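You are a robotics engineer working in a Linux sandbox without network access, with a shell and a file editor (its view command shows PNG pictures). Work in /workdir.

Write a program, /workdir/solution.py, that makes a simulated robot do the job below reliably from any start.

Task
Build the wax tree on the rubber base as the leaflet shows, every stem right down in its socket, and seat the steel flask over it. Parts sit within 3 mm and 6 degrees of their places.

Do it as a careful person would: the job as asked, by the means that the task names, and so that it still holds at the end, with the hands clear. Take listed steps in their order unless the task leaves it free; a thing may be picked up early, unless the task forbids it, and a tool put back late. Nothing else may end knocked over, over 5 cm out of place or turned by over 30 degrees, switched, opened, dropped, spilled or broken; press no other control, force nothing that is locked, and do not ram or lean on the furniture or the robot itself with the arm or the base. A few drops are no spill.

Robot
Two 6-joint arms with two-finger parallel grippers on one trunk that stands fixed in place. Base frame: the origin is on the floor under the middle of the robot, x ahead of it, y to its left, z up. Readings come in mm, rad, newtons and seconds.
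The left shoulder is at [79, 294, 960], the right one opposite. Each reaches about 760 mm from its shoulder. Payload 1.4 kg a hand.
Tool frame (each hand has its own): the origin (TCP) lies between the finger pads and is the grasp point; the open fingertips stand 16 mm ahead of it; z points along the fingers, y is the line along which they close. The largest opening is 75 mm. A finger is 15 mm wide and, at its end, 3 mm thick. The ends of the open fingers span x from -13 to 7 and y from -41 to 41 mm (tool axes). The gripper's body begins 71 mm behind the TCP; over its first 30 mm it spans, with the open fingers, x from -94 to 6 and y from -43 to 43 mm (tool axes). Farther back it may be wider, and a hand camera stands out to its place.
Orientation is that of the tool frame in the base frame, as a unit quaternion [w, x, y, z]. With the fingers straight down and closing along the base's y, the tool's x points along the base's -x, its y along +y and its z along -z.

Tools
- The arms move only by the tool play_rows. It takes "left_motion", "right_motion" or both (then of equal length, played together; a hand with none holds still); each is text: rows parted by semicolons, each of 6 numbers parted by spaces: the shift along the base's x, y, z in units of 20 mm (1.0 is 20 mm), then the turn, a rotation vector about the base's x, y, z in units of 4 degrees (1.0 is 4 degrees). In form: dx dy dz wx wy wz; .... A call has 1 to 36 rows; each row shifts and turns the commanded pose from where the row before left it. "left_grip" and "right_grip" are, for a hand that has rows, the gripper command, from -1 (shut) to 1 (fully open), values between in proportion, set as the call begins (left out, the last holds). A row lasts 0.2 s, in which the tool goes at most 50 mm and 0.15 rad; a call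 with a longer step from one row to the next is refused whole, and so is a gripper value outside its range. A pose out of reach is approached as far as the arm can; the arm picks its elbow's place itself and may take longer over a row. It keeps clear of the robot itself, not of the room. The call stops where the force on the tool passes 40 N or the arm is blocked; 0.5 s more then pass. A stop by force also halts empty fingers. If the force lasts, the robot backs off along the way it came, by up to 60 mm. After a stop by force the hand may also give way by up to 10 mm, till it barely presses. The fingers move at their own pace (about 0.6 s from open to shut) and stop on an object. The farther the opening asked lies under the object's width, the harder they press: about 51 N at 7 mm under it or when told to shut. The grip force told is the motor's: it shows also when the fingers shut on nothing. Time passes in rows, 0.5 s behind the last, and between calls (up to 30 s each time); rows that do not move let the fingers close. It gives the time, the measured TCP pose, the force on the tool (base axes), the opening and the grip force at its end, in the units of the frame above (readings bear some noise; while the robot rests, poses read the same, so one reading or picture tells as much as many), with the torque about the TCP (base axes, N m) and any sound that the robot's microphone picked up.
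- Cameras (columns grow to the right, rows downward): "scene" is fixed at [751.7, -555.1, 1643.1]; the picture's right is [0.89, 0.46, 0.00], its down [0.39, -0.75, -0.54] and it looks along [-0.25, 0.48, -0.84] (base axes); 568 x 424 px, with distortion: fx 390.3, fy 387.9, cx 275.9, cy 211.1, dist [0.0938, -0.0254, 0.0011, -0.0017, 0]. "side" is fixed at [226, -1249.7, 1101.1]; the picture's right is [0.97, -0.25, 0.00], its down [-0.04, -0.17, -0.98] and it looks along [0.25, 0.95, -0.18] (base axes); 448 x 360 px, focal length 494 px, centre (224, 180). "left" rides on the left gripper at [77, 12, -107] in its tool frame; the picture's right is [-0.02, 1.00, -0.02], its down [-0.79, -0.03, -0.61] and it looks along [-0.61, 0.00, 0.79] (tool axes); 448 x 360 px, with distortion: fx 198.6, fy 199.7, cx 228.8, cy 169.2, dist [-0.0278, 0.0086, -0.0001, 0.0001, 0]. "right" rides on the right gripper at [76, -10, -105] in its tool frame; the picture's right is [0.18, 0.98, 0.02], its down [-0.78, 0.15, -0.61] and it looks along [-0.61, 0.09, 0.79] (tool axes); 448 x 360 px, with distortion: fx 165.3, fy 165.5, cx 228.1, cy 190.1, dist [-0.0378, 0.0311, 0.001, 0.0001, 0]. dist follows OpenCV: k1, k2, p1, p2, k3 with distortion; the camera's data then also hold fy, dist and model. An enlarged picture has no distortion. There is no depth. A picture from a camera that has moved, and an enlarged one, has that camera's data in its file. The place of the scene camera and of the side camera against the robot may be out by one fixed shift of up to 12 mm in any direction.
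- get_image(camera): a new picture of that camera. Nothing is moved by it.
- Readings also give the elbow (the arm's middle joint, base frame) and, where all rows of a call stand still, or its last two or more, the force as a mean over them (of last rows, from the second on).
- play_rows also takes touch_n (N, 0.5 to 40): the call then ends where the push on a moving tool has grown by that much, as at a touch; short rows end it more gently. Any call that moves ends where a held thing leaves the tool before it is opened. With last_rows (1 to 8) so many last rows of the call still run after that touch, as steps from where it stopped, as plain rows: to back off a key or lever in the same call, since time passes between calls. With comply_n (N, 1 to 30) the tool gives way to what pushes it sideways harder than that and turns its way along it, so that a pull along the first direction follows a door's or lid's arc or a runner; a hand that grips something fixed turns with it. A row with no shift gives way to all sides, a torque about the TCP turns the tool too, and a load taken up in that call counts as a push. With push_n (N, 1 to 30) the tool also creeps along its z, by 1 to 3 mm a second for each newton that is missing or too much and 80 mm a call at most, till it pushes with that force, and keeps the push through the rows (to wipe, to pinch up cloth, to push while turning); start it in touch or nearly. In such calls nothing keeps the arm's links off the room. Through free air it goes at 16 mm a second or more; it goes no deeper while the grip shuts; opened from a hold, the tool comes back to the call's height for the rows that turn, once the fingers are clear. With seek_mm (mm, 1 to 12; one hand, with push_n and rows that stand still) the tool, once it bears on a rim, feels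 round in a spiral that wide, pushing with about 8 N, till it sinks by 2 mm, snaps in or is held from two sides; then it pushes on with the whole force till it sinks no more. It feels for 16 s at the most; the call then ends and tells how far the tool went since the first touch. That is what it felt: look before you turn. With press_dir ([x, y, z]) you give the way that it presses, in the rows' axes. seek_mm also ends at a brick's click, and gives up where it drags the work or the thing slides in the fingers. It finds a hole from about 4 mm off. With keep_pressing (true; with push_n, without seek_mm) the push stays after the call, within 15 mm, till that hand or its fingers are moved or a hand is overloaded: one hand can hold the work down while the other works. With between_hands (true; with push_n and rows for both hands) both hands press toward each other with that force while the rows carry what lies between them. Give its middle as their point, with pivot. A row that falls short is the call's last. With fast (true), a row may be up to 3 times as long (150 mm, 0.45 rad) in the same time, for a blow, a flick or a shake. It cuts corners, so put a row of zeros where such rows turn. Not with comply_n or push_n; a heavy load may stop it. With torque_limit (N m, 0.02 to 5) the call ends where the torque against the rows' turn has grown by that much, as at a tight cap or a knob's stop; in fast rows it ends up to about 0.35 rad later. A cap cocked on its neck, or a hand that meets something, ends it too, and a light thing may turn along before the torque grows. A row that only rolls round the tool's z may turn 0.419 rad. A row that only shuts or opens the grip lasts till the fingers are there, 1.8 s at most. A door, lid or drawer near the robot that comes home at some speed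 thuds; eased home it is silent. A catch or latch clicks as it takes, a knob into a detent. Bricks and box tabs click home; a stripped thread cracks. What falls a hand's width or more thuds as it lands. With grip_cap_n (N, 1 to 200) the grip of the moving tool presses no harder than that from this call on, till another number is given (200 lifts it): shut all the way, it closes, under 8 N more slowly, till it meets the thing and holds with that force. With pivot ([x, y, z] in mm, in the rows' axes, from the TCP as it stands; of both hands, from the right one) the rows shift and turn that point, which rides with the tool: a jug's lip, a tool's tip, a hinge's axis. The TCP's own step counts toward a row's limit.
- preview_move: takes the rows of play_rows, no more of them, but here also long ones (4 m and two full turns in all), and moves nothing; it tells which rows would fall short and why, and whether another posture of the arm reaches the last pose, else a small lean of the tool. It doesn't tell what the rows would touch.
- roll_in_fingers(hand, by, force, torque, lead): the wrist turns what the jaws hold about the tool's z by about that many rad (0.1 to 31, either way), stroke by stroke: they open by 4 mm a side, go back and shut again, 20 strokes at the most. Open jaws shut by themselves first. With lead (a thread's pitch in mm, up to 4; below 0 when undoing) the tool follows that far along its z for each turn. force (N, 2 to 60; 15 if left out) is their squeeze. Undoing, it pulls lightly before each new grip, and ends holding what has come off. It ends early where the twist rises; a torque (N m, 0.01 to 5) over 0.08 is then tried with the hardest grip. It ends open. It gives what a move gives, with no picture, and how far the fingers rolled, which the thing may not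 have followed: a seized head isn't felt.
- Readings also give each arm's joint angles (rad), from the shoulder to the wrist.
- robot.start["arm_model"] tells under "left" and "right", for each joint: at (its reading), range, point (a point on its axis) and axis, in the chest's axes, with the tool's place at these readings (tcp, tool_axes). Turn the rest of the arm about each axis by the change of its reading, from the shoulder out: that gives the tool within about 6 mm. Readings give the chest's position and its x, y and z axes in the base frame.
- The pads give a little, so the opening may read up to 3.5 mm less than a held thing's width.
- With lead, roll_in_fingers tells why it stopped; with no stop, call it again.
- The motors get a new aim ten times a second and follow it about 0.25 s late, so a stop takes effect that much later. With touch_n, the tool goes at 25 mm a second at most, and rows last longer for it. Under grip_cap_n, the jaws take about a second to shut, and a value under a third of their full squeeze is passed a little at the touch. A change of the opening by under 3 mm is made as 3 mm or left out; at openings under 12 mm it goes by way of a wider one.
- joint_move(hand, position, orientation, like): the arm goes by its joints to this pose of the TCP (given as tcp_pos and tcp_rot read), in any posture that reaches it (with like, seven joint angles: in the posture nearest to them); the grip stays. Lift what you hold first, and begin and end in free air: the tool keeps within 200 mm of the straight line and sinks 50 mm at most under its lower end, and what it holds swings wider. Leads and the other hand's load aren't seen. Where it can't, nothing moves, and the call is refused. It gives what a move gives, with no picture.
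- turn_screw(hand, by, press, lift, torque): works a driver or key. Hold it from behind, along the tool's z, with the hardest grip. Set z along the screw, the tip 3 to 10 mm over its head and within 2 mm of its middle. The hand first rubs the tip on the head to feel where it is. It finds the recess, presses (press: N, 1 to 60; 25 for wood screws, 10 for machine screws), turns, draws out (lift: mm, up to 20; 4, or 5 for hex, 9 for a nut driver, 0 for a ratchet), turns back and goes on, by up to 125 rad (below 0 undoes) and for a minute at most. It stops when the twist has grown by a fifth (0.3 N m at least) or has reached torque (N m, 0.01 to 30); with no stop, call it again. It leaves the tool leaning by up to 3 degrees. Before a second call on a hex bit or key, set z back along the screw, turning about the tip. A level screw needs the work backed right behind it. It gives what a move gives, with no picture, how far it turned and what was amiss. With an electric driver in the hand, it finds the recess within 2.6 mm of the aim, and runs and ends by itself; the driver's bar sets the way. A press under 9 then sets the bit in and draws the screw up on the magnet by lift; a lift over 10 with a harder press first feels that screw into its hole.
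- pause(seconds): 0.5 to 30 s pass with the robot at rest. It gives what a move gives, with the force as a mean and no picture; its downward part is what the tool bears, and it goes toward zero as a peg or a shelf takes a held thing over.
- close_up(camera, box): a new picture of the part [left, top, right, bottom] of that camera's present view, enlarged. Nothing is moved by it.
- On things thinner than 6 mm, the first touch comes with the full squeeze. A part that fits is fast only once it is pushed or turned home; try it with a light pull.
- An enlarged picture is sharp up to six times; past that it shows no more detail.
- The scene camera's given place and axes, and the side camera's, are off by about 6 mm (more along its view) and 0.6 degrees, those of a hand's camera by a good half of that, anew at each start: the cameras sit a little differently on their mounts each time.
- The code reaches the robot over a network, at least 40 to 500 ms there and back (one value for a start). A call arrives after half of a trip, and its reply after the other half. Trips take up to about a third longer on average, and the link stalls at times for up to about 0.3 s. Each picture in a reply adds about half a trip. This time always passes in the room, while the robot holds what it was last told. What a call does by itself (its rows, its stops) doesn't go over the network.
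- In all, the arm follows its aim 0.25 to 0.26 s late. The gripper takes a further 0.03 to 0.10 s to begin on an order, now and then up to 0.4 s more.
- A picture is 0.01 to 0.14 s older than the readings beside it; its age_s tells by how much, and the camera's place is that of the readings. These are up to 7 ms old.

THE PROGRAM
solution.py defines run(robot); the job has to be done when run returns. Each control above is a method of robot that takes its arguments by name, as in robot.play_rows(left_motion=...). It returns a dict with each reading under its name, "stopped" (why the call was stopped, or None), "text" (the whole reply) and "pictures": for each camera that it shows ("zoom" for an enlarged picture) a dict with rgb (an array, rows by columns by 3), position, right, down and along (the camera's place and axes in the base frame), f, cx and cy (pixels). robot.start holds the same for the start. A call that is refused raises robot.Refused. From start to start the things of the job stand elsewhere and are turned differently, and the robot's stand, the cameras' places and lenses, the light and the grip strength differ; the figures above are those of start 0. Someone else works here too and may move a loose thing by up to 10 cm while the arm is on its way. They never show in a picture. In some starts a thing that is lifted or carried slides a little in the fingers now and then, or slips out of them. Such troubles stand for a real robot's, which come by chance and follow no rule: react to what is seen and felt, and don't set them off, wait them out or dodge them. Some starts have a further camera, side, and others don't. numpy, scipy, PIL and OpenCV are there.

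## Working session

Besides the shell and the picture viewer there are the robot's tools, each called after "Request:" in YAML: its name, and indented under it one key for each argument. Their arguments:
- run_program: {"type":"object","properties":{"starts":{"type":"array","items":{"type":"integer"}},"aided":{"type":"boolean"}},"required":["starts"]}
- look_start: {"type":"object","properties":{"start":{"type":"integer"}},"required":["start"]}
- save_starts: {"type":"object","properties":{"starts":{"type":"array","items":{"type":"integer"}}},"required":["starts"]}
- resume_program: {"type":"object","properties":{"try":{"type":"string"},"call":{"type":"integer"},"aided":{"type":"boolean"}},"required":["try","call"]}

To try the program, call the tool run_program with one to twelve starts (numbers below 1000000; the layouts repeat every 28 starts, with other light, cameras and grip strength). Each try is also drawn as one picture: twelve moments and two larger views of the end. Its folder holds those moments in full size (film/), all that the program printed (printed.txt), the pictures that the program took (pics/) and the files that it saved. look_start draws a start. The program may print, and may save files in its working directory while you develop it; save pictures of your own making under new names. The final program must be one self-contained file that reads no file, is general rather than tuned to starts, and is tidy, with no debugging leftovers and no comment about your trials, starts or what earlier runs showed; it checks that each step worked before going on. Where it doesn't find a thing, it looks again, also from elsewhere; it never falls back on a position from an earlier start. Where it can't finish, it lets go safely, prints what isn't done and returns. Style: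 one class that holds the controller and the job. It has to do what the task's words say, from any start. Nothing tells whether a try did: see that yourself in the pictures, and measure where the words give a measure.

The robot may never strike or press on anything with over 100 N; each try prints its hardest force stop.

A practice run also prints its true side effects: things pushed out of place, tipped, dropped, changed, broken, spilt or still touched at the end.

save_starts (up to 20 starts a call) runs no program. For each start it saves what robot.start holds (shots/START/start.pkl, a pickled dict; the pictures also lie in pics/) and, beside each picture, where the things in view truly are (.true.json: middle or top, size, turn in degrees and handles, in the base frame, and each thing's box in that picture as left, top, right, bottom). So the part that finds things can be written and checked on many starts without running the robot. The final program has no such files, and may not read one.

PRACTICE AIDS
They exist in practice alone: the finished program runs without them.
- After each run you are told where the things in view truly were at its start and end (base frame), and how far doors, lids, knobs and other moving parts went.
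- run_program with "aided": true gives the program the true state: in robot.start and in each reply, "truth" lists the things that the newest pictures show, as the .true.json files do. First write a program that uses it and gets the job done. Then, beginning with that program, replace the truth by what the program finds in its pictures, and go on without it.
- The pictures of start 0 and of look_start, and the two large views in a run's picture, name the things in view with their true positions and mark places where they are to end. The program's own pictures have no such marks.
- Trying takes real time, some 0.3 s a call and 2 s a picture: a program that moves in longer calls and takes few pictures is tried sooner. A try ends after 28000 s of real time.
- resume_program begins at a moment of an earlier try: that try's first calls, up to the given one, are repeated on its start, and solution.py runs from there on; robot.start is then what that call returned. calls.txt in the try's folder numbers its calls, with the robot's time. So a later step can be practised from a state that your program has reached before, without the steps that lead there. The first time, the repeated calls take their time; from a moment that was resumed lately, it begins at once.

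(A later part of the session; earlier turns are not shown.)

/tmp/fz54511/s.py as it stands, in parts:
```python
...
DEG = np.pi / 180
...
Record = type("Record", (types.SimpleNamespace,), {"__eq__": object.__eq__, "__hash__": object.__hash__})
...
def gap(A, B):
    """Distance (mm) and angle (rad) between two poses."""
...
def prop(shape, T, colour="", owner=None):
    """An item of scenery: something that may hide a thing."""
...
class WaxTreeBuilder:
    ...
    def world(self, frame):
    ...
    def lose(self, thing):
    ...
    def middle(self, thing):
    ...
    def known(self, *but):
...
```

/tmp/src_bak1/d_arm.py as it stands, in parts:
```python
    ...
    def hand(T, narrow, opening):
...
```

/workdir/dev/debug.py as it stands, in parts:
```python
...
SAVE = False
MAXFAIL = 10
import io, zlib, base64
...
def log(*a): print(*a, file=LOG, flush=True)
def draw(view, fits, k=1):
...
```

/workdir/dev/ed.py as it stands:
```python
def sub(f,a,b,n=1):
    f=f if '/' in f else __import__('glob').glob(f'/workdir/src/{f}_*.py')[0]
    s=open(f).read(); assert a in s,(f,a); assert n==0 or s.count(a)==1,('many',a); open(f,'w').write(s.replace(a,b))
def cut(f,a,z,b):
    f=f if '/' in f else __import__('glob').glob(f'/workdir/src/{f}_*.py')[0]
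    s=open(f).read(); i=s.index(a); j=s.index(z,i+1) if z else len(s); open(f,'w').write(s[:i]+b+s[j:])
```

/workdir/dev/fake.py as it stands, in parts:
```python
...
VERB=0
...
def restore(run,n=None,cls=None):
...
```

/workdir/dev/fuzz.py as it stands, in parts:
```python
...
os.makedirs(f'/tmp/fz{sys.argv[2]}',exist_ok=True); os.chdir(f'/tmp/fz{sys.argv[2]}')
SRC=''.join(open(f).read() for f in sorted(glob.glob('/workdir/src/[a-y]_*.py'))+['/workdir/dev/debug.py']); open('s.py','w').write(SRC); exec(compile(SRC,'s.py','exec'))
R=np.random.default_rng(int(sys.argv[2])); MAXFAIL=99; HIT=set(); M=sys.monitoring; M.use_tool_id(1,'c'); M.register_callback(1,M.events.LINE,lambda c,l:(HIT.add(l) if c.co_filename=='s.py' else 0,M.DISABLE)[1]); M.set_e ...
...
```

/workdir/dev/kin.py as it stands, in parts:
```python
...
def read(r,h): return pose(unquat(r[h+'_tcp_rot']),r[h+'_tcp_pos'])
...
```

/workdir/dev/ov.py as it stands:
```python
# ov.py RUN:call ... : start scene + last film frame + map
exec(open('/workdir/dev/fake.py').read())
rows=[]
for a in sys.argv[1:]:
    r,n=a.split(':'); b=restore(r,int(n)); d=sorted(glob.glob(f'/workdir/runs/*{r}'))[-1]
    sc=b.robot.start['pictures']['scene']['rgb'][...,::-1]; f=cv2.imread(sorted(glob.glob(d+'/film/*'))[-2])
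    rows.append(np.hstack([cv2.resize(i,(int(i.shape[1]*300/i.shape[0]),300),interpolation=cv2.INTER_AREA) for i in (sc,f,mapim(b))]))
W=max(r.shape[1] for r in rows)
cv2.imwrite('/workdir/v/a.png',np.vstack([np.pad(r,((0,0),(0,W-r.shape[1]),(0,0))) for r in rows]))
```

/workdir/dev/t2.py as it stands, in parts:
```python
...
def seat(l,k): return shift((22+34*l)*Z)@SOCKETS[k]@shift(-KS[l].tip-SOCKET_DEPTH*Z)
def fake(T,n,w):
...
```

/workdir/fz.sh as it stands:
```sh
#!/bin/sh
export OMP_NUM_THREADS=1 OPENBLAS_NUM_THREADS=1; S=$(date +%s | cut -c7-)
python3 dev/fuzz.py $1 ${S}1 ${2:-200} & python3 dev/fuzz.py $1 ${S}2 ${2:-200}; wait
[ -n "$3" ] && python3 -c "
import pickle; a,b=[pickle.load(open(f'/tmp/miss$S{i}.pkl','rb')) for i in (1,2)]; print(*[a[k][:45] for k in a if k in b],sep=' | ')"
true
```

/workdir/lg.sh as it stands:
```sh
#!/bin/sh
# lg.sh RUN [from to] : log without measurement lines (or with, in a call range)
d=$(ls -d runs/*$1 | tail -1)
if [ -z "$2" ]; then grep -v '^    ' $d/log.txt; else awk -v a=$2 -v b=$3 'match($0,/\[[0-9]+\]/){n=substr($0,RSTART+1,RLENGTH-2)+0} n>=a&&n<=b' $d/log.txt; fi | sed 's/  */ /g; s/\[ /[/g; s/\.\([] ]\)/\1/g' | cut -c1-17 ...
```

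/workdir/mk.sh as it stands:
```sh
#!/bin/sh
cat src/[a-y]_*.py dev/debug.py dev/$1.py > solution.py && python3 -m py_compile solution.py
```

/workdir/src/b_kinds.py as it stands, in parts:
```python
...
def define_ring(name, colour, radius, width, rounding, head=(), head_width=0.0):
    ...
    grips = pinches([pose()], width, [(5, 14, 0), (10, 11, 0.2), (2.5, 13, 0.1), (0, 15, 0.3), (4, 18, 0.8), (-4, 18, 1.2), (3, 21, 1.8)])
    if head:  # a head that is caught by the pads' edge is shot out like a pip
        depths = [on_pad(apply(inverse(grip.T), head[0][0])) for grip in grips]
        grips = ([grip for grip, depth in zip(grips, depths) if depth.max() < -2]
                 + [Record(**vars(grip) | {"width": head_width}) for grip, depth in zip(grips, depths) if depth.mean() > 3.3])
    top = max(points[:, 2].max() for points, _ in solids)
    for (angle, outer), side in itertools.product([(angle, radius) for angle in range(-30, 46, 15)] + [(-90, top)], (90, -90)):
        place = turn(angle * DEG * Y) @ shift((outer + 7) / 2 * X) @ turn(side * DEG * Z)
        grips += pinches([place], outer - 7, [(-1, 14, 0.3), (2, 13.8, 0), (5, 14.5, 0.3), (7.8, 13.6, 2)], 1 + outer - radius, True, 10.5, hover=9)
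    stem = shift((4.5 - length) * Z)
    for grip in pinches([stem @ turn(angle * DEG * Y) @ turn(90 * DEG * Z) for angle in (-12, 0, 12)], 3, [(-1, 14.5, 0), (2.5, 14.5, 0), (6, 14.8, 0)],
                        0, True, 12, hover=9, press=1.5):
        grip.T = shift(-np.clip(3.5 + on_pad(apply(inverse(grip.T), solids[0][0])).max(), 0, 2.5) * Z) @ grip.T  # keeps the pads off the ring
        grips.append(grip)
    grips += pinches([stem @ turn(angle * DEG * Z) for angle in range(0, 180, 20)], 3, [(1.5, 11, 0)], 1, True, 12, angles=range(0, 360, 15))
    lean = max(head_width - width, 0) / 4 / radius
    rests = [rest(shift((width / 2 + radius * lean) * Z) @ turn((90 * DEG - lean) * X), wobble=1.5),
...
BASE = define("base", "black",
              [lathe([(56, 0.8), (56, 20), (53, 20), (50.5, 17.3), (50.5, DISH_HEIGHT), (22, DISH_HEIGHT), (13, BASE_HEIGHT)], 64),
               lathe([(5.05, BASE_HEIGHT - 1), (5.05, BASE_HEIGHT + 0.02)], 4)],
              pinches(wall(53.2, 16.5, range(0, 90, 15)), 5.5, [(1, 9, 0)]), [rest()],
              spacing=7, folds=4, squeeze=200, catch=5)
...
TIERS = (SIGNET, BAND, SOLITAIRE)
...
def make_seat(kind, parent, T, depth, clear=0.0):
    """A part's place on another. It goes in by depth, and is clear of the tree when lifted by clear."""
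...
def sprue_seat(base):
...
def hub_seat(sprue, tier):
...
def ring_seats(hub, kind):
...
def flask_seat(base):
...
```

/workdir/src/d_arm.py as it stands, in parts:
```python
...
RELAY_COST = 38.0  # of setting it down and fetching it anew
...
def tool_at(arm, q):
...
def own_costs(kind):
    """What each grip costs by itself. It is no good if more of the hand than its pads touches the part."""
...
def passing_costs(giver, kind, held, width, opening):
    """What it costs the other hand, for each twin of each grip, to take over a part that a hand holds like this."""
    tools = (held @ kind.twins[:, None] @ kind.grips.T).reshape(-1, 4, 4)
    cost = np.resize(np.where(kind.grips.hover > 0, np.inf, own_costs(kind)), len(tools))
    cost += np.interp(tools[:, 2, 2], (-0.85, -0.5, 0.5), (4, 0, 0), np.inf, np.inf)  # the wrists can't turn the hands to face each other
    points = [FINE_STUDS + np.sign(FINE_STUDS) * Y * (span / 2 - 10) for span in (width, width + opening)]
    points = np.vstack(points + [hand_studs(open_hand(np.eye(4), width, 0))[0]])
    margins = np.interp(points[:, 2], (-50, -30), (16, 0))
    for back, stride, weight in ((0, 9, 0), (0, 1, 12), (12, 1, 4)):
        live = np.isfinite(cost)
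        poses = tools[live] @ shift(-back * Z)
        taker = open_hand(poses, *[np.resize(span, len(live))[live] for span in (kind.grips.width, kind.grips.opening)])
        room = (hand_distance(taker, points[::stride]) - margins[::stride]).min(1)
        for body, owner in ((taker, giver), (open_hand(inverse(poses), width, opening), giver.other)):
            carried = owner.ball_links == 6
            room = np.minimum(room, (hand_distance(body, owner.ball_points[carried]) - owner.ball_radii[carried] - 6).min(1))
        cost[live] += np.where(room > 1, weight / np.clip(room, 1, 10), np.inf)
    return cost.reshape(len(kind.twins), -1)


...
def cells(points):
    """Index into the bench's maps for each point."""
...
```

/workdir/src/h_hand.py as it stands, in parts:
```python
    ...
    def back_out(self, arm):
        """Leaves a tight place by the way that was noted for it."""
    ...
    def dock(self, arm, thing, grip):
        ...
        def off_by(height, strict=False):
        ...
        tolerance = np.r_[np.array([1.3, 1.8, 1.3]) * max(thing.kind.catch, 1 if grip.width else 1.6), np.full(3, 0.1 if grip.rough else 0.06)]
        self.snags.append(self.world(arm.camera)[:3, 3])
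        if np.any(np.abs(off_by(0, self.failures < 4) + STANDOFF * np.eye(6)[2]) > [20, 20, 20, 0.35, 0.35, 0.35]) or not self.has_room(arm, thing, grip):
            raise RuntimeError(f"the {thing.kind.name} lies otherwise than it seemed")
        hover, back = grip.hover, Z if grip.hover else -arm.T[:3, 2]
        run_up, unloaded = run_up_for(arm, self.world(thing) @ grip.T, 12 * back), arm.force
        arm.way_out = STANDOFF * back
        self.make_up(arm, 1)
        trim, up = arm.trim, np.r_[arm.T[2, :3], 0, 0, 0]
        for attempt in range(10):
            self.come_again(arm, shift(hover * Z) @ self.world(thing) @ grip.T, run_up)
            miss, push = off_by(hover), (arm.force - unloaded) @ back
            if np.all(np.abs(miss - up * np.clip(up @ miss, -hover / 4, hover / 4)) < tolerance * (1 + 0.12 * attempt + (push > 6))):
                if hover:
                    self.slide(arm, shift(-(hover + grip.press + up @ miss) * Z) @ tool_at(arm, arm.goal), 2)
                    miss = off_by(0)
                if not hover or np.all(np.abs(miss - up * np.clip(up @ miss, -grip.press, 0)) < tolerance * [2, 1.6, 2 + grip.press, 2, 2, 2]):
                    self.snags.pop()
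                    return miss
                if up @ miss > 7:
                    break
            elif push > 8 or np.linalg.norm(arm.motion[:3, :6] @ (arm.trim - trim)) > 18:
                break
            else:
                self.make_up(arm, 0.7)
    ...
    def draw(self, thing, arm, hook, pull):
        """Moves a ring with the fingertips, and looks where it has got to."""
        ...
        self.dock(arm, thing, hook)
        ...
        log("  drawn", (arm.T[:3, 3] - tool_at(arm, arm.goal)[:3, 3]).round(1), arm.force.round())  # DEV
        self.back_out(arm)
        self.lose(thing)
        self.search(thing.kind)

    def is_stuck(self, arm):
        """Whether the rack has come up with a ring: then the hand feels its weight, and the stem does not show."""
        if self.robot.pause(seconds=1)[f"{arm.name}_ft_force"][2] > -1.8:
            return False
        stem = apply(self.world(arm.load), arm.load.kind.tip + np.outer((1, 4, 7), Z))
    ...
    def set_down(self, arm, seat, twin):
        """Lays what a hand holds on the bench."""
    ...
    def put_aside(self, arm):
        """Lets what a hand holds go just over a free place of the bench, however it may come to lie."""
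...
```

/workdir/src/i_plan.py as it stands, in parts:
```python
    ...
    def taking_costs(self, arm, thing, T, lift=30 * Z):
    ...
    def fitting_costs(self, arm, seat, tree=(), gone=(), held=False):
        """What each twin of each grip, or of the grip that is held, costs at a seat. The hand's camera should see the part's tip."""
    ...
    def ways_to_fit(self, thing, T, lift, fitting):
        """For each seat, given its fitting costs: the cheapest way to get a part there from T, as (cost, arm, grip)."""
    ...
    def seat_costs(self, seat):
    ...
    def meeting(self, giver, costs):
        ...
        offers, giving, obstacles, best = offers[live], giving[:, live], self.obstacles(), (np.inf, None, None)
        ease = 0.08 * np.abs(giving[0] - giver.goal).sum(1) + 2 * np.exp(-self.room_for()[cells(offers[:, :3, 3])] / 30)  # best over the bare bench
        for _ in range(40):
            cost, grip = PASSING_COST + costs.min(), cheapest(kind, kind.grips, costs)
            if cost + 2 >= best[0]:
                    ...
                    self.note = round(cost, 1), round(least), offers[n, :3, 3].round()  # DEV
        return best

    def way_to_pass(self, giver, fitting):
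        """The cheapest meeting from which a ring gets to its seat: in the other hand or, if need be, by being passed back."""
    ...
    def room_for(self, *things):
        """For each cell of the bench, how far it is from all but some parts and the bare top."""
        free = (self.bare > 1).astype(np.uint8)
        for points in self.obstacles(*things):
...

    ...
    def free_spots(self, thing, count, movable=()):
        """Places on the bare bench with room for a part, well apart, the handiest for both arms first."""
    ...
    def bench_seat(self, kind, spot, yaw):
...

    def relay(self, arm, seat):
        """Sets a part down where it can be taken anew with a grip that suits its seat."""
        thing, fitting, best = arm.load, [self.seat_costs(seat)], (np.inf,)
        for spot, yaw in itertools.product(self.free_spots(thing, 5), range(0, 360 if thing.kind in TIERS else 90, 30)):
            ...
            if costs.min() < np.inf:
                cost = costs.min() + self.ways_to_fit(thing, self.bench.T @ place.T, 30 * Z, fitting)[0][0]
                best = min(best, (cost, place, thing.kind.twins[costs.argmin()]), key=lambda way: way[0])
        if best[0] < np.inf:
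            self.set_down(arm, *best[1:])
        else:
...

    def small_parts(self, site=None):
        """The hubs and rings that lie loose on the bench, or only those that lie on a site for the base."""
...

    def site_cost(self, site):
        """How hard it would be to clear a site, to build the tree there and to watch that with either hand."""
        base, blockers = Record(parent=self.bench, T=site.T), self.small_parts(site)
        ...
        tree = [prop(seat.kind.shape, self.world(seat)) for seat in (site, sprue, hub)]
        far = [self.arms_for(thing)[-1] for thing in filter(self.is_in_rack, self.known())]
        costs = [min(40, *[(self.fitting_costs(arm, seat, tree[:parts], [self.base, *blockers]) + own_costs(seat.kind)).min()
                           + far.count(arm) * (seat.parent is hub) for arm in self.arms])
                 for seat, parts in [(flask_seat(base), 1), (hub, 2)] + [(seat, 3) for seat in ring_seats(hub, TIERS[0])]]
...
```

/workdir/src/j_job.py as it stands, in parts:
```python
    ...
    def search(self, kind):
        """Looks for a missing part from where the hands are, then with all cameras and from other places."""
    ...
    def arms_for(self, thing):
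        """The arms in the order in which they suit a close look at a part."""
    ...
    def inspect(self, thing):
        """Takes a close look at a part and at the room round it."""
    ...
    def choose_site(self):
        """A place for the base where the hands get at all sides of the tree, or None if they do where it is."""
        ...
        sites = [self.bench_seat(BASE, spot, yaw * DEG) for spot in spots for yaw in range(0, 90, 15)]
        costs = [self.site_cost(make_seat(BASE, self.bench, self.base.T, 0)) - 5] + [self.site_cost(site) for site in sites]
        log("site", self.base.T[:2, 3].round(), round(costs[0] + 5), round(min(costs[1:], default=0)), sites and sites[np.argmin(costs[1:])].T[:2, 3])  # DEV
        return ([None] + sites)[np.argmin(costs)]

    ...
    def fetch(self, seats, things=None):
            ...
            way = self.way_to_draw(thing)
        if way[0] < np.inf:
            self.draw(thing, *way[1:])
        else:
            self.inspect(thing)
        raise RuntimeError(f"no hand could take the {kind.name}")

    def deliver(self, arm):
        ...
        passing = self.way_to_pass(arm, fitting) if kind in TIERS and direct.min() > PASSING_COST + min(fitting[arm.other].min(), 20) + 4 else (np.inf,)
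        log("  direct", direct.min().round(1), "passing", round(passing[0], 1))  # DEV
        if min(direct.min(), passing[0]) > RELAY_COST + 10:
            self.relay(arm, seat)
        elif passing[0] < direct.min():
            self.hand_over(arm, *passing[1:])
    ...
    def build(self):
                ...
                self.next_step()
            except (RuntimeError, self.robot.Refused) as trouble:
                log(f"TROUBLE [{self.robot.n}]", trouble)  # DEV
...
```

```bash
cd /workdir; cat > /tmp/e1.py <<'E'
exec(open('/workdir/dev/ed.py').read())
sub('h','trim, up = arm.trim, np.r_[arm.T[2, :3], 0, 0, 0]','trim, up, short = arm.trim, np.r_[arm.T[2, :3], 0, 0, 0], 0')
sub('h','''grip.press + up @ miss) * Z) @ tool_at(arm, arm.goal), 2)
                    miss = off_by(0)
''','''grip.press + short + up @ miss) * Z) @ tool_at(arm, arm.goal), 2)
                    miss = off_by(0)
                    short = np.clip(up @ miss, 0, 3)
''')
sub('h','tolerance * [2, 1.6, 2 + grip.press, 2, 2, 2]','tolerance * [2, 1.6, 2 + grip.press * (0.25 + 0.1 * attempt), 2, 2, 2]')
E
python3 /tmp/e1.py; ./lg.sh 037_start47 | grep -v "^ ck\|bearings\|^ turn" | awk '/INSERT sprue/,/sits badly/' | tail -4 | cut -c1-110;  ./lg.sh 037_start47 | grep -v "^ ck\|bearings\|^ turn\|^ fit\|^ dock" | awk '/INSPECT|DRAW/{f=1} f' | cut -c1-110 | head -70
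```

```text
 File "solution.py", line 2259, in build
 File "solution.py", line 2351, in checkpoint
KeyError: 'gave up'

INSPECT signet ring
TROUBLE [439] no hand could take the signet ring
costs [1000 1000 1000] [1000 1000 1000]
DRAW signet ring [702 229 750] left 0.0 [-0 0.9 0.5 14.6 -7 10.9] pitch 41 [-37 65 0]
TROUBLE [452] the signet ring is not where it was
SEARCH signet ring
costs [1000 1000 1000] [1000 1000 1000]
INSPECT signet ring
TROUBLE [467] no hand could take the signet ring
costs [1000 1000 1000] [1000 1000 1000]
DRAW signet ring [703 229 750] left 0.0 [-0.6 -0.4 0.7 15.7 7.6 12.2] pitch 39 [-38 -65 0]
 drawn [-1.4 -1.5 -4.5] [1 -0 0]
SEARCH signet ring
TROUBLE [492] no hand could take the signet ring
costs [1000 1000 19] [45 19 30]
PICK signet ring [672 186 750] left 3.0 [-0.9 -0 0.5 -11.3 -0 24.8] pitch 54
 closed 1.9 22.9
 in hand [-0 0 -1.3 -0.5 0.3 -0.1]
 direct inf passing 19.0
PASS 17.3 41 [375 -126 993] 10.8 [-0 0 -1 -0 0 15]
 closed 9.7 30.6
 in hand [0.2 -0 0.2 0.5 0.5 1.2]
 direct 8.4 passing inf
INSERT signet ring right [-0.32 -0.48 0.82]
costs [1000 1000] [1000 1000]
INSPECT signet ring
TROUBLE [569] no hand could take the signet ring
costs [1000 1000] [1000 1000]
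DRAW signet ring [674 74 750] left 0.0 [-0.8 0.1 0.5 9 11.3 8.6] pitch 31 [-65 -38 0]
 drawn [2.4 -3 -1.7] [2 0 -1]
SEARCH signet ring
TROUBLE [590] no hand could take the signet ring
costs [1000 20] [20 29]
PICK signet ring [615 52 750] right 3.0 [-0.8 -0 0.6 -9.3 -0 27.6] pitch 44
 closed 1.9 19.5
 in hand [-0.3 -0.1 -0.5 -0.4 0.6 -0.3]
 direct inf passing 16.5
PASS 14.7 100 [526 -45 1042] 10.8 [-0.2 -0 -1 2.5 -0 13 ]
 closed 9.2 30.9
 in hand [-1.1 0.5 0.4 1.3 -0.4 -1.1]
 direct 3.1 passing inf
INSERT signet ring left [0.31 0.49 0.82]
costs [1000] [1000]
INSPECT signet ring
TROUBLE [651] no hand could take the signet ring
costs [1000] [1000]
DRAW signet ring [756 64 749] left 0.0 [-0 0.6 0.8 3.7 -13.6 9.1] pitch 29 [-72 19 0]
 drawn [-0.1 2.1 -4.5] [4 -1 -4]
SEARCH signet ring
TROUBLE [670] no hand could take the signet ring
costs [1000] [1000]
INSPECT signet ring
TROUBLE [676] no hand could take the signet ring
costs [1000] [1000]
DRAW signet ring [743 68 749] left 0.0 [-0 0.6 0.8 3.7 -13.6 9.1] pitch 29 [-75 0 0]
 drawn [1.4 -0.3 -2.5] [3 -1 -1]
SEARCH signet ring
TROUBLE [698] no hand could take the signet ring
costs [1000] [1000]
INSPECT signet ring
TROUBLE [703] no hand could take the signet ring
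costs [1000] [1000]
DRAW signet ring [710 71 750] left 0.0 [-0.7 0.4 0.6 3.6 -12.9 8.6] pitch 31 [-72 19 0]
 drawn [-0.6 0.3 -8.7] [3 -2 -1]
SEARCH signet ring
TROUBLE [726] no hand could take the signet ring
costs [1000] [1000]
INSPECT signet ring
TROUBLE [738] no hand could take the signet ring
costs [1000] [1000]
```

```bash
cd /workdir; ./lg.sh 037_start47 739 810 | grep -v "^ \[\|^ ck\|bearings\|^ turn" | cut -c1-100 | head -40; echo; ./lg.sh 037_start58 455 612 | grep -v "^ \[\|^ ck\|bearings\|^ turn" | cut -c1-110 | head -60
```

```text
 dock [745] 0 [1.3 -3.9 -44.1] [0 -0 1] F [1 -0 1]
 dock [748] 9 [3.3 1.3 1.1] [-0 1 -0] F [-1 1 1]
 dock [751] 0 [-3 5 5.7] [3 4 5] F [-2 1 2]
 dock [754] 9 [4.1 3.8 4.6] [-0 0 -0] F [0 -0 -0]
 dock [757] 9 [0.7 0 0.4] [0 0 0] F [1 -1 1]
 dock [760] 0 [0.8 2.7 1.7] [0 1 1] F [-4 2 1]
 drawn [3.2 -1.2 -2 ] [4 -2 -1]
SEARCH signet ring
TROUBLE [766] no hand could take the signet ring
costs [48] [48]
PICK signet ring [679 56 749] left 4.4 [-0.7 -0.5 0.6 5 -9.2 14.5] pitch 44
 dock [773] 0 [-3.2 0.7 -33.6] [1 -0 0] F [-4 0 2]
 dock [776] 9.0 [-0.6 -1.3 0.7] [-0 -0 -1] F [-1 0 1]
 dock [779] 0 [-5.8 -1.3 -5.6] [1 -4 -3] F [-2 1 2]
TROUBLE [779] the left hand does not get round the signet ring
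costs [34] [34]
PICK signet ring [682 57 750] left 3.0 [-0.8 -0 0.6 -9.3 -0 27.6] pitch 47
 dock [790] 0 [-5.1 6.5 -35.9] [1 2 -0] F [-0 0 1]
TROUBLE [790] the signet ring lies otherwise than it seemed
costs [58] [58]
PICK signet ring [678 56 750] left 4.4 [-0.7 -0.3 0.6 5 9.2 14.5] pitch 46
 dock [797] 0 [-5.4 2.7 -38.1] [-0 0 -1] F [1 -0 0]
 dock [800] 9.0 [6.7 -1.1 2.6] [-0 1 0] F [-2 -0 1]
 dock [803] 9.0 [-2.4 0.3 -0.9] [0 1 0] F [1 0 1]
 dock [806] 0 [-5 0.3 -4 ] [1 -5 -0] F [-0 -1 1]
TROUBLE [806] the left arm does not reach that far
Traceback (most recent call last):
 File "solution.py", line 2388, in run
 try: main(b)
 ~~~~^^^
 File "solution.py", line 2396, in main
 try: b.build()
 ~~~~~~~^^
 File "solution.py", line 2259, in build
 self.checkpoint() # DEV
 ~~~~~~~~~~~~~~~^^
 File "solution.py", line 2351, in checkpoint
 if s.failures > MAXFAIL: raise KeyError('gave up')
 ^^^^^^^^^^^^^^^^^^^^^^^^^
KeyError: 'gave up'

 fit [456] [-0.1 -0.3 0.1] [-0.6 -0.1 -0.3] F [-1 1 1] lag [-0.5 0.2 -1.8]
 fit [461] [-0.5 -0 0.3] [-0.5 5.9 -0.1] F [-0 -1 -0] lag [1.4 2.2 4.8]
costs [1000] [1000]
INSPECT signet ring
TROUBLE [469] no hand could take the signet ring
costs [1000] [1000]
DRAW signet ring [686 88 732] left 0.0 [-0.8 -0.4 0.5 14.7 -7 11 ] pitch 41 [-65 37 0]
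 dock [476] 0 [-0.9 -1.4 -33.8] [-0 0 0] F [-4 1 1]
 dock [479] 9 [-0.8 -2.7 -1.2] [0 1 -0] F [-0 -0 1]
 dock [482] 0 [0.8 -4.7 -4.1] [-8 -8 1] F [-4 2 1]
TROUBLE [482] the left arm does not reach that far
costs [1000] [1000]
DRAW signet ring [688 88 732] left 0.0 [0.9 -0.4 -0.1 9 11.2 8.6] pitch 45 [-72 19 0]
 dock [491] 0 [2 -7.5 -34.9] [-9 2 5] F [1 -0 2]
 dock [494] 9 [-0.2 3.2 0.6] [0 -0 0] F [-3 2 1]
 dock [497] 0 [-2.2 3.3 -0.2] [14 -1 -5] F [-3 2 -0]
 dock [500] 9 [-1.3 0.8 7.1] [-12 1 5] F [0 -1 0]
 dock [503] 9 [3.5 -8.8 3 ] [-2 1 1] F [-2 0 1]
 dock [506] 9 [-1.6 0.2 0.7] [2 -0 -1] F [-3 1 1]
 dock [509] 0 [-0.1 3 -2.3] [11 -2 -4] F [-2 0 2]
 drawn [1 1.5 -4.2] [2 -2 -1]
SEARCH signet ring
TROUBLE [529] no hand could take the signet ring
costs [38] [38]
PICK signet ring [664 87 742] left 3.0 [1 -0 0.3 20.8 -0 16.2] pitch 52
 dock [541] 0 [1 6.2 -34.6] [-1 1 -1] F [0 -0 -0]
 dock [544] 0.0 [-3.6 0.3 0.1] [-0 -1 -0] F [-4 2 0]
TROUBLE [547] the signet ring is not where it was
SEARCH signet ring
costs [52] [52]
PICK signet ring [652 92 732] left 4.4 [0.5 -0.7 -0.5 5 -9.2 14.5] pitch 55
 dock [559] 0 [-0.2 3.3 -35.2] [-1 -0 -1] F [1 -0 1]
 dock [562] 9.0 [6.3 2.5 4.1] [-0 1 0] F [-4 1 0]
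 dock [565] 9.0 [2.1 -0.7 2.1] [0 -0 0] F [5 -2 0]
 dock [568] 0 [-1.1 -0.8 -2.3] [0 -1 0] F [2 -0 1]
[569] !! ["left joints allow a turn about the tool's z of: [0.175, -1.396]", 'stops so far: 1, the hardest at 
TROUBLE [570] the left arm was stopped: stopped in row 1 (left hand): the force on the tool passed its limit a
costs [55] [55]
PICK signet ring [653 92 732] left 4.4 [0.5 -0.7 -0.5 5 -9.2 14.5] pitch 55
 dock [578] 0 [5.1 10.6 -27.1] [-3 0 -1] F [5 -2 -1]
 dock [581] 9.0 [-3.3 -3.2 -6 ] [1 -0 -1] F [0 -0 1]
 dock [584] 9.0 [2.9 -0.1 0.6] [-0 0 0] F [-5 0 0]
 dock [587] 9.0 [1.1 1.3 0.9] [-0 0 0] F [-3 0 1]
 dock [590] 0 [-0.2 2.2 -1 ] [-2 3 1] F [-2 0 0]
 closed 3.0 21.2
 in hand [-1.1 -0.6 -2.1 -3.6 1.5 -2.6]
 direct inf passing 35.9
PASS 34.2 62 [535 -150 992] 3.0 [1 0 -0.3 20.8 -0 5.8]
 dock [602] 0 [-1.6 -6.4 -33.2] [-0 0 -0] F [-2 1 -0]
 dock [605] 0.0 [-0.7 1.1 -3.4] [0 -0 0] F [1 0 0]
 dock [608] 0.0 [0.4 0.2 0 ] [0 -0 -0] F [0 0 2]
[609] !! ["right joints allow a turn about the tool's z of: [1.571, -2.618]", 'stops so far: 1, the hardest at
[610] refused joint_move it found no way there; nothing moved
TROUBLE [610] the right arm was stopped: stopped in row 2 (left hand): the held thing left the tool; the comma
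ASIDE signet ring inf
ASIDE signet ring 1.1788626494994139
Traceback (most recent call last):
 File "solution.py", line 2388, in run
 try: main(b)
 ~~~~^^^
```

```bash
cd /workdir; grep '!!' runs/037_start58/log.txt | cut -c70-520; python3 dev/film.py 037_start58 5 0.55 481-482 508-509 540-541 543-544 546-547 567-568 607-608
```

```text
.396]", 'stops so far: 1, the hardest at 40 N', 'stopped in row 1 (left hand): the force on the tool passed its limit at 40 N (the readings are from after the stop); the commanded pose is now the measured one']
2.618]", 'stops so far: 1, the hardest at 40 N', 'stopped in row 2 (left hand): the held thing left the tool; the commanded pose is now the measured one']
/workdir/runs/037_start58 14
```

View /workdir/v/a.png

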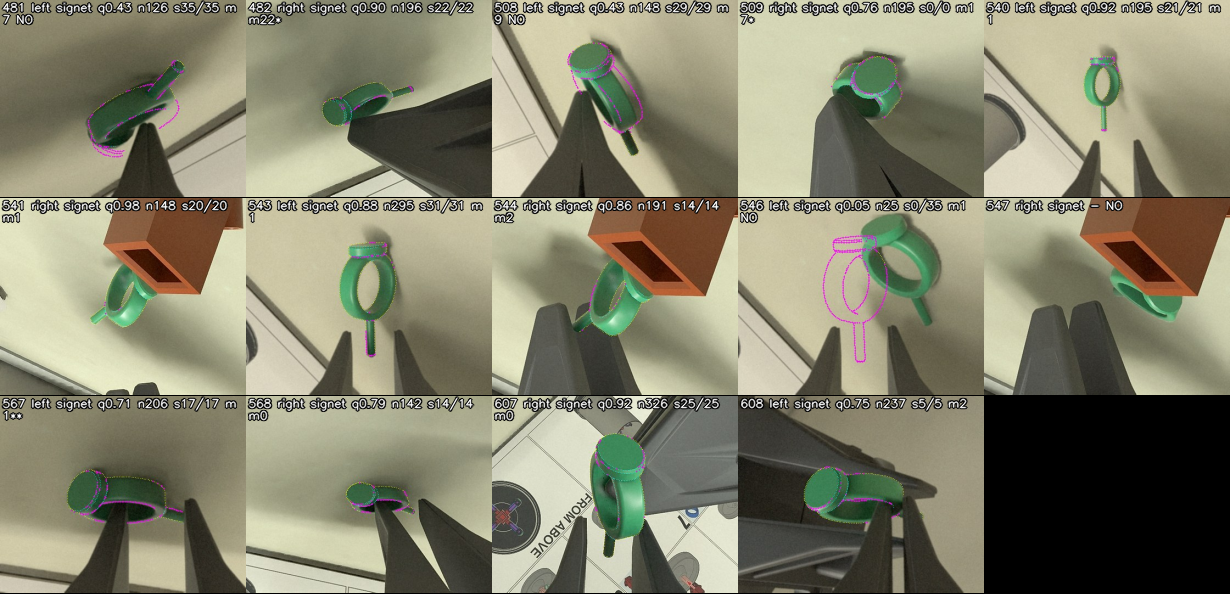

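```bash
cd /workdir; export OMP_NUM_THREADS=1 OPENBLAS_NUM_THREADS=1; cat > /tmp/e1.py <<'E'
exec(open('/workdir/dev/ed.py').read())
sub('d','np.where(room > 1, weight / np.clip(room, 1, 10), np.inf)','np.where(room > 2, weight / np.clip(room, 1, 10), np.inf)')
sub('b','1 + outer - radius, True, 10.5, hover=9)','1 + outer - radius + 4 * (angle > 30), True, 10.5, hover=9)')
sub('i','''        ease = 0.08 * np.abs(giving[0] - giver.goal).sum(1) + 2 * np.exp(-self.room_for()[cells(offers[:, :3, 3])] / 30)  # best over the bare bench
''','''        ease = 0.08 * np.abs(giving[0] - giver.goal).sum(1)
        ease += (offers[:, 2, 3] - self.bench.T[2, 3] - 80) / 150 + 2 * np.exp(-self.room_for()[cells(offers[:, :3, 3])] / 30)  # best low over the bare bench
''')
cut('i','    def relay(self','        thing, fitting','''    def way_to_relay(self, arm, fitting):
        """The cheapest place to set a part down so that it can be taken anew with a grip that suits its seat: (cost, place, twin)."""
''')
sub('i','thing, fitting, best = arm.load, [self.seat_costs(seat)], (np.inf,)','thing, best = arm.load, (np.inf,)')
sub('i','cost = costs.min() + self.ways_to_fit(thing, self.bench.T @ place.T, 30 * Z, fitting)[0][0]','cost = 12 + costs.min() + self.ways_to_fit(thing, self.bench.T @ place.T, 30 * Z, [fitting])[0][0]')
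cut('i','        if best[0] < np.inf:\n            self.set_down','    def small_parts','        return best\n\n')
cut('j','        log("  direct"','        elif passing[0] < direct','''        relay = self.way_to_relay(arm, fitting) if min(direct.min(), passing[0]) > RELAY_COST else (np.inf,)
        log("  direct", direct.min().round(1), "passing", round(passing[0], 1), "relay", round(relay[0], 1))  # DEV
        if min(direct.min(), passing[0], relay[0]) == np.inf:
            self.put_aside(arm)
        elif relay[0] < min(direct.min(), passing[0]):
            self.set_down(arm, *relay[1:])
''')
sub('j','''        if way[0] < np.inf:
            self.draw(thing, *way[1:])
        else:
            self.inspect(thing)
''','''        if way[0] < np.inf:
            return self.draw(thing, *way[1:])
        self.inspect(thing)
''')
sub('h','''        self.back_out(arm)
        self.lose(thing)
        self.search(thing.kind)
''','''        self.back_out(arm)
        before = thing.T
        self.lose(thing)
        self.search(thing.kind)
        thing.checked = thing.found and np.dot(gap(before, thing.T), (1, 50)) > 15
        if not thing.checked:
            raise RuntimeError(f"the {thing.kind.name} did not follow the fingers")
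''')
sub('/workdir/dev/debug.py','MAXFAIL = 10','MAXFAIL = 16')
E
python3 /tmp/e1.py; ./lg.sh 037_start74 | grep "site\|ck\|SET" | head -8; python3 dev/ov.py 037_start74:$(./lg.sh 037_start74 | grep -B1 "^site" | head -1 | tr -dc 0-9)
```

```text
 ck [0]
 ck [147]
 ck [149]
site [493 -99] 76 61 [385 -320]
 dock [156] 0 [0 0.1 -34.8] [-0 0 0] F [-0 -1 0]
 dock [159] 0.0 [2.9 2 2.8] [-0 1 0] F [-2 -1 1]
 ck [164]
SET base [385 -320 740.5] right
```

View /workdir/v/a.png

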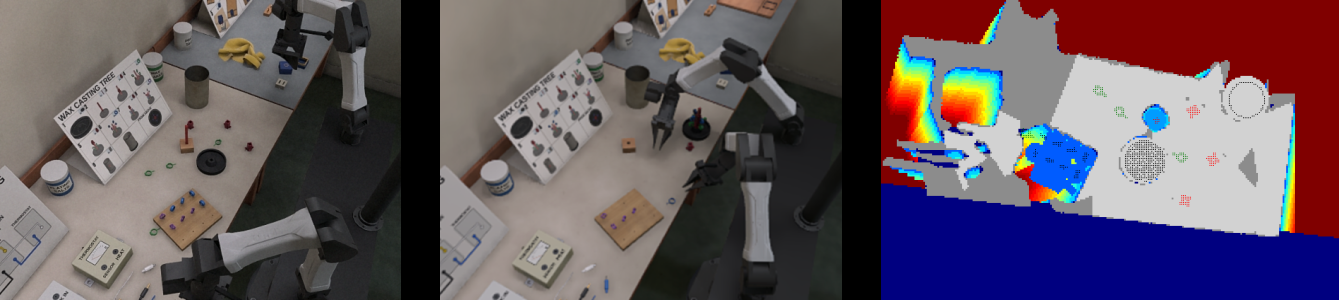

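```bash
cd /workdir; export OMP_NUM_THREADS=1 OPENBLAS_NUM_THREADS=1; cat > dev/site.py <<'E'
exec(open('/workdir/dev/fake.py').read())
b=restore(sys.argv[1],int(sys.argv[2])); self=b
spots = np.unique(self.free_spots(self.base, 4) + self.free_spots(self.base, 4, self.small_parts()), axis=0)
for spot in list(spots)+[np.array([*map(float,a.split(',')),0]) for a in sys.argv[3:]]:
    S=[b.bench_seat(BASE,spot,y*DEG) for y in range(0,90,15)]; c=[b.site_cost(s) for s in S]; site=S[np.argmin(c)]
    base, blockers = Record(parent=self.bench, T=site.T), self.small_parts(site)
    sprue = sprue_seat(base); hub = hub_seat(sprue, 0)
    tree = [prop(seat.kind.shape, self.world(seat)) for seat in (site, sprue, hub)]
    print(spot[:2],np.round(c),len(blockers),b.room_for(b.base)[cells(spot)].round(),*[np.round([(self.fitting_costs(arm, seat, tree[:parts], [self.base, *blockers]) + own_costs(seat.kind)).min() for seat, parts in [(flask_seat(base), 1), (hub, 2)] + [(seat, 3) for seat in ring_seats(hub, TIERS[0])]]) for arm in b.arms])
E
python3 dev/site.py 037_start74 149 420,-90 420,-120 450,-100 430,-150
```

```text
[ 355. -395.] [119. 113.  81.  84.  83. 123.] 0 69.0 [inf inf inf  4. inf inf] [ 2.  6.  3.  4.  4. 16.]
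[ 365. -355.] [105.  79.  73.  63.  75. 113.] 0 76.0 [inf inf inf  4. inf inf] [2. 6. 3. 4. 3. 4.]
[ 385. -320.] [73. 71. 62. 61. 65. 74.] 0 90.0 [inf  6. inf  3. inf inf] [2. 6. 3. 3. 3. 4.]
[ 415. -275.] [72. 71. 71. 73. 72. 65.] 1 51.0 [inf inf  4.  4. inf inf] [ 2.  5.  3.  4.  2. 13.]
[ 450. -250.] [85. 85. 86. 94. 95. 80.] 3 46.0 [inf inf  5.  3. inf inf] [ 2.  5.  3.  3.  3. 13.]
[590.   5.] [119. 117. 117. 124. 125. 125.] 1 42.0 [ 7.  5. inf  3.  3. inf] [ 7.  5. inf inf  3. inf]
[610.  50.] [147. 110. 110. 118. 118. 119.] 0 69.0 [ 7.  5. inf  3.  3. inf] [ 7.  5. inf inf  3. inf]
[630.  10.] [167. 130. 137. 138. 142. 168.] 2 26.0 [ 7.  5. inf  3.  3. inf] [ 7.  5. inf inf  3. inf]
[420. -90.] [47. 46. 47. 55. 47. 48.] 0 5.0 [ 2.  5. inf  3.  3. inf] [ 2.  5. 13.  3.  3.  2.]
[ 420. -120.] [48. 48. 57. 57. 49. 49.] 0 10.0 [ 2.  5. inf  3.  3. inf] [ 2.  5. 13.  3.  3.  2.]
[ 450. -100.] [49. 49. 57. 67. 67. 49.] 0 25.0 [ 3.  5. inf  3.  3. inf] [ 2.  5. 13.  4.  3.  2.]
[ 430. -150.] [51. 51. 59. 60. 69. 51.] 0 18.0 [ 7.  5. inf  3.  3. inf] [ 2.  5. 13.  4.  3.  3.]
```

```bash
cd /workdir; export OMP_NUM_THREADS=1 OPENBLAS_NUM_THREADS=1; cat > /tmp/e1.py <<'E'
exec(open('/workdir/dev/ed.py').read())
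sub('i','free = (self.bare > 1).astype(np.uint8)','free = cv2.morphologyEx((self.bare > 1).astype(np.uint8), cv2.MORPH_CLOSE, np.ones((3, 3)))')
sub('i','def site_cost(self, site):','def site_cost(self, site, fetching):')
sub('i','to build the tree there and to watch that with either hand."""','to build the tree there and to watch that. fetching is what a ring costs each hand."""')
sub('i','        far = [self.arms_for(thing)[-1] for thing in filter(self.is_in_rack, self.known())]\n','')
sub('i','far.count(arm) * (seat.parent is hub)','2 * fetching[arm] * (seat.parent is hub)')
sub('i','costs = [min(40, *[','costs = [min(70, *[')
sub('j','''        costs = [self.site_cost(make_seat(BASE, self.bench, self.base.T, 0)) - 5] + [self.site_cost(site) for site in sites]
''','''        racked = list(filter(self.is_in_rack, self.known()))
        fetching = {arm: sum(min(np.sort(self.taking_costs(arm, ring, self.world(ring)), None)[20], 25) / len(racked) for ring in racked) for arm in self.arms}
        costs = [self.site_cost(make_seat(BASE, self.bench, self.base.T, 0), fetching) - 5] + [self.site_cost(site, fetching) for site in sites]
''')
sub('j','log("site", ','log("site", np.round([*fetching.values()]), ')
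E
python3 /tmp/e1.py; cat > dev/site.py <<'E'
exec(open('/workdir/dev/fake.py').read())
import re
for d in sorted(glob.glob(f'/workdir/runs/{sys.argv[1]}_start*'))[int(sys.argv[2])::2]:
    m=re.search(r'ck \[(\d+)\]\n(site.*)',open(d+'/log.txt').read()); b=restore(d.split('/')[-1],int(m[1])); VERB=1; print(d[-7:],m[2],end=' => '); b.choose_site()
E
(python3 dev/site.py 037 0 > /tmp/o0 & python3 dev/site.py 037 1 >/tmp/o1; wait; cat /tmp/o0 /tmp/o1) | sed 's/  */ /g'
```

```text
start44 site [464. 39.] 38 24 [380. 90.] => site [19. 25.] [464. 39.] 197 182 [380. 0.]
start47 site [515. 5.] 97 28 [415. 35.] => site [12. 25.] [515. 5.] 203 120 [415. 35.]
start49 site [477. 61.] 40 25 [380. 45.] => site [ 5. 25.] [477. 61.] 79 62 [355. 40.]
start51 site [429. 3.] 37 31 [360. -40.] => site [ 3. 25.] [429. 3.] 61 53 [415. 45.]
start55 site [469. -71.] 52 28 [325. 30.] => site [20. 23.] [469. -71.] 206 185 [325. 30.]
start58 site [485. -64.] 90 35 [380. -35.] => site [11. 25.] [485. -64.] 227 135 [395. -50.]
start45 site [ 539. -114.] 124 36 [430. -35.] => site [10. 25.] [ 539. -114.] 246 130 [435. -30.]
start48 site [410. 54.] 29 26 [375. 25.] => site [ 3. 25.] [410. 54.] 55 55 [380. 40.]
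start50 site [537. 84.] 81 26 [360. 5.] => site [10. 25.] [537. 84.] 194 109 [360. 5.]
start53 site [ 345. -216.] 47 41 [315. 55.] => site [20. 17.] [ 345. -216.] 166 161 [ 345. -155.]
start57 site [562. 39.] 114 34 [390. 5.] => site [12. 25.] [562. 39.] 240 127 [390. 5.]
start74 site [493. -99.] 76 61 [ 385. -320.] => site [20. 25.] [493. -99.] 242 189 [400. -15.]
```

```bash
cd /workdir; export OMP_NUM_THREADS=1 OPENBLAS_NUM_THREADS=1; cat > /tmp/t1.py <<'E'
exec(open('/workdir/dev/fake.py').read())
import re
for d in sorted(glob.glob(f'/workdir/runs/037_start*'))[int(sys.argv[1])::2]:
    m=re.search(r'ck \[(\d+)\]\n(site.*)',open(d+'/log.txt').read()); b=restore(d.split('/')[-1],int(m[1]))
    R=sorted(filter(b.is_in_rack,b.known()),key=lambda t:t.kind.name)[::-1]
    a=b.arms_for(R[0])[0]; print(d[-2:],np.mean([b.middle(t) for t in R],0)[:2].round(),a.name,end=' ')
    for arm,f in((a,0),(a,99),(a.other,0)):
        b.failures=f; C=[b.taking_costs(arm,t,b.world(t)) for t in R]; print('|',*[f'{c.min():.0f}/{np.isfinite(c).sum()}'.replace('inf/0','-') for c in C],end=' ')
    print()
E
(python3 /tmp/t1.py 0 > /tmp/o0 & python3 /tmp/t1.py 1 >/tmp/o1; wait; cat /tmp/o0 /tmp/o1) | sed 's/  */ /g'
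```

```text
44 [537. 208.] left | 3/70 2/20 3/13 3/15 2/41 2/17 2/14 2/10 | 3/81 2/35 3/44 3/63 2/41 2/25 2/22 2/25 | 3/9 - - - 2/8 - - - 
47 [555. 190.] left | 2/88 2/29 2/45 - 2/16 2/46 2/27 2/18 | 2/90 2/31 2/45 - 2/16 2/46 2/27 2/18 | - - 3/7 - - 8/1 2/8 - 
49 [359. 310.] left | 2/42 2/74 2/62 2/26 2/26 2/21 2/24 3/35 | 2/48 2/98 2/108 2/33 2/26 2/22 2/26 3/38 | - - - - - - - 3/4 
51 [512. 282.] left | 2/37 2/60 2/78 2/62 2/52 2/50 2/45 2/25 | 2/41 2/76 2/89 2/86 2/52 2/50 2/57 2/25 | - 2/8 7/2 - - - - - 
55 [491. 110.] left | 4/1 2/17 2/14 2/27 4/5 4/4 3/1 2/34 | 4/46 2/38 2/22 2/46 4/25 4/61 3/29 2/34 | - - - 4/27 - 3/2 - 2/17 
58 [509. 121.] left | 3/18 5/1 2/45 2/46 3/51 - 2/39 2/42 | 3/73 5/61 2/108 2/46 3/55 26/18 2/39 2/52 | - - - - - - - - 
45 [492. 132.] left | 2/23 2/30 2/36 2/21 2/24 2/14 2/20 2/24 | 2/68 2/46 2/48 2/42 2/25 2/21 2/23 2/47 | - - - 8/1 2/20 - 2/7 5/3 
48 [412. 261.] left | 2/48 2/48 2/60 2/43 2/31 2/52 2/27 2/27 | 2/48 2/50 2/60 2/43 2/56 2/52 2/27 2/27 | - - - - - 3/7 - - 
50 [536. 262.] left | 2/50 2/10 2/44 3/21 2/30 2/26 3/30 2/13 | 2/89 2/66 2/44 3/87 2/48 2/26 3/43 2/22 | - - - - - - - - 
53 [489. 25.] left | 3/12 2/29 3/12 - - 2/10 - 3/32 | 3/34 2/45 3/39 7/26 7/32 2/56 13/18 3/35 | - 2/67 3/42 2/36 - - 3/9 2/17 
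57 [431. 282.] left | 2/37 2/32 2/33 2/34 2/7 2/10 2/38 3/3 | 2/58 2/100 2/52 2/69 2/28 2/26 2/46 3/26 | - - - - - - - - 
74 [509. 140.] left | 3/34 2/12 3/2 2/29 - 3/8 3/4 3/10 | 3/85 2/46 3/57 2/38 24/26 3/57 3/31 3/51 | - 6/3 10/3 3/10 - 6/1 - - 
```

```bash
cd /workdir; export OMP_NUM_THREADS=1 OPENBLAS_NUM_THREADS=1; cat > /tmp/e1.py <<'E'
exec(open('/workdir/dev/ed.py').read())
sub('j','np.sort(self.taking_costs(arm, ring, self.world(ring)), None)[20], 25)','self.taking_costs(arm, ring, self.world(ring)).min(), 18)')
sub('j','except (RuntimeError, self.robot.Refused) as trouble:','except (RuntimeError, self.robot.Refused) as trouble:')
E
python3 /tmp/e1.py; (python3 dev/site.py 037 0 > /tmp/o0 & python3 dev/site.py 037 1 >/tmp/o1; wait; cat /tmp/o0 /tmp/o1) | sed 's/  */ /g'; ./fz.sh 037 240; ./mk.sh x6
```

```text
start44 site [464. 39.] 38 24 [380. 90.] => site [ 2. 14.] [464. 39.] 63 46 [380. 0.]
start47 site [515. 5.] 97 28 [415. 35.] => site [ 4. 13.] [515. 5.] 174 62 [415. 35.]
start49 site [477. 61.] 40 25 [380. 45.] => site [ 2. 16.] [477. 61.] 59 43 [355. 40.]
start51 site [429. 3.] 37 31 [360. -40.] => site [ 2. 15.] [429. 3.] 55 47 [415. 45.]
start55 site [469. -71.] 52 28 [325. 30.] => site [ 3. 12.] [469. -71.] 97 55 [325. 30.]
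start58 site [485. -64.] 90 35 [380. -35.] => site [ 5. 18.] [485. -64.] 185 81 [395. -50.]
start45 site [ 539. -114.] 124 36 [430. -35.] => site [ 2. 11.] [ 539. -114.] 204 68 [435. -30.]
start48 site [410. 54.] 29 26 [375. 25.] => site [ 2. 16.] [410. 54.] 47 47 [380. 40.]
start50 site [537. 84.] 81 26 [360. 5.] => site [ 2. 18.] [537. 84.] 148 45 [360. 5.]
start53 site [ 345. -216.] 47 41 [315. 55.] => site [8. 8.] [ 345. -216.] 96 88 [320. 95.]
start57 site [562. 39.] 114 34 [390. 5.] => site [ 2. 18.] [562. 39.] 207 53 [390. 5.]
start74 site [493. -99.] 76 61 [ 385. -320.] => site [ 5. 12.] [493. -99.] 133 70 [400. -15.]
9 episodes
12 episodes
```

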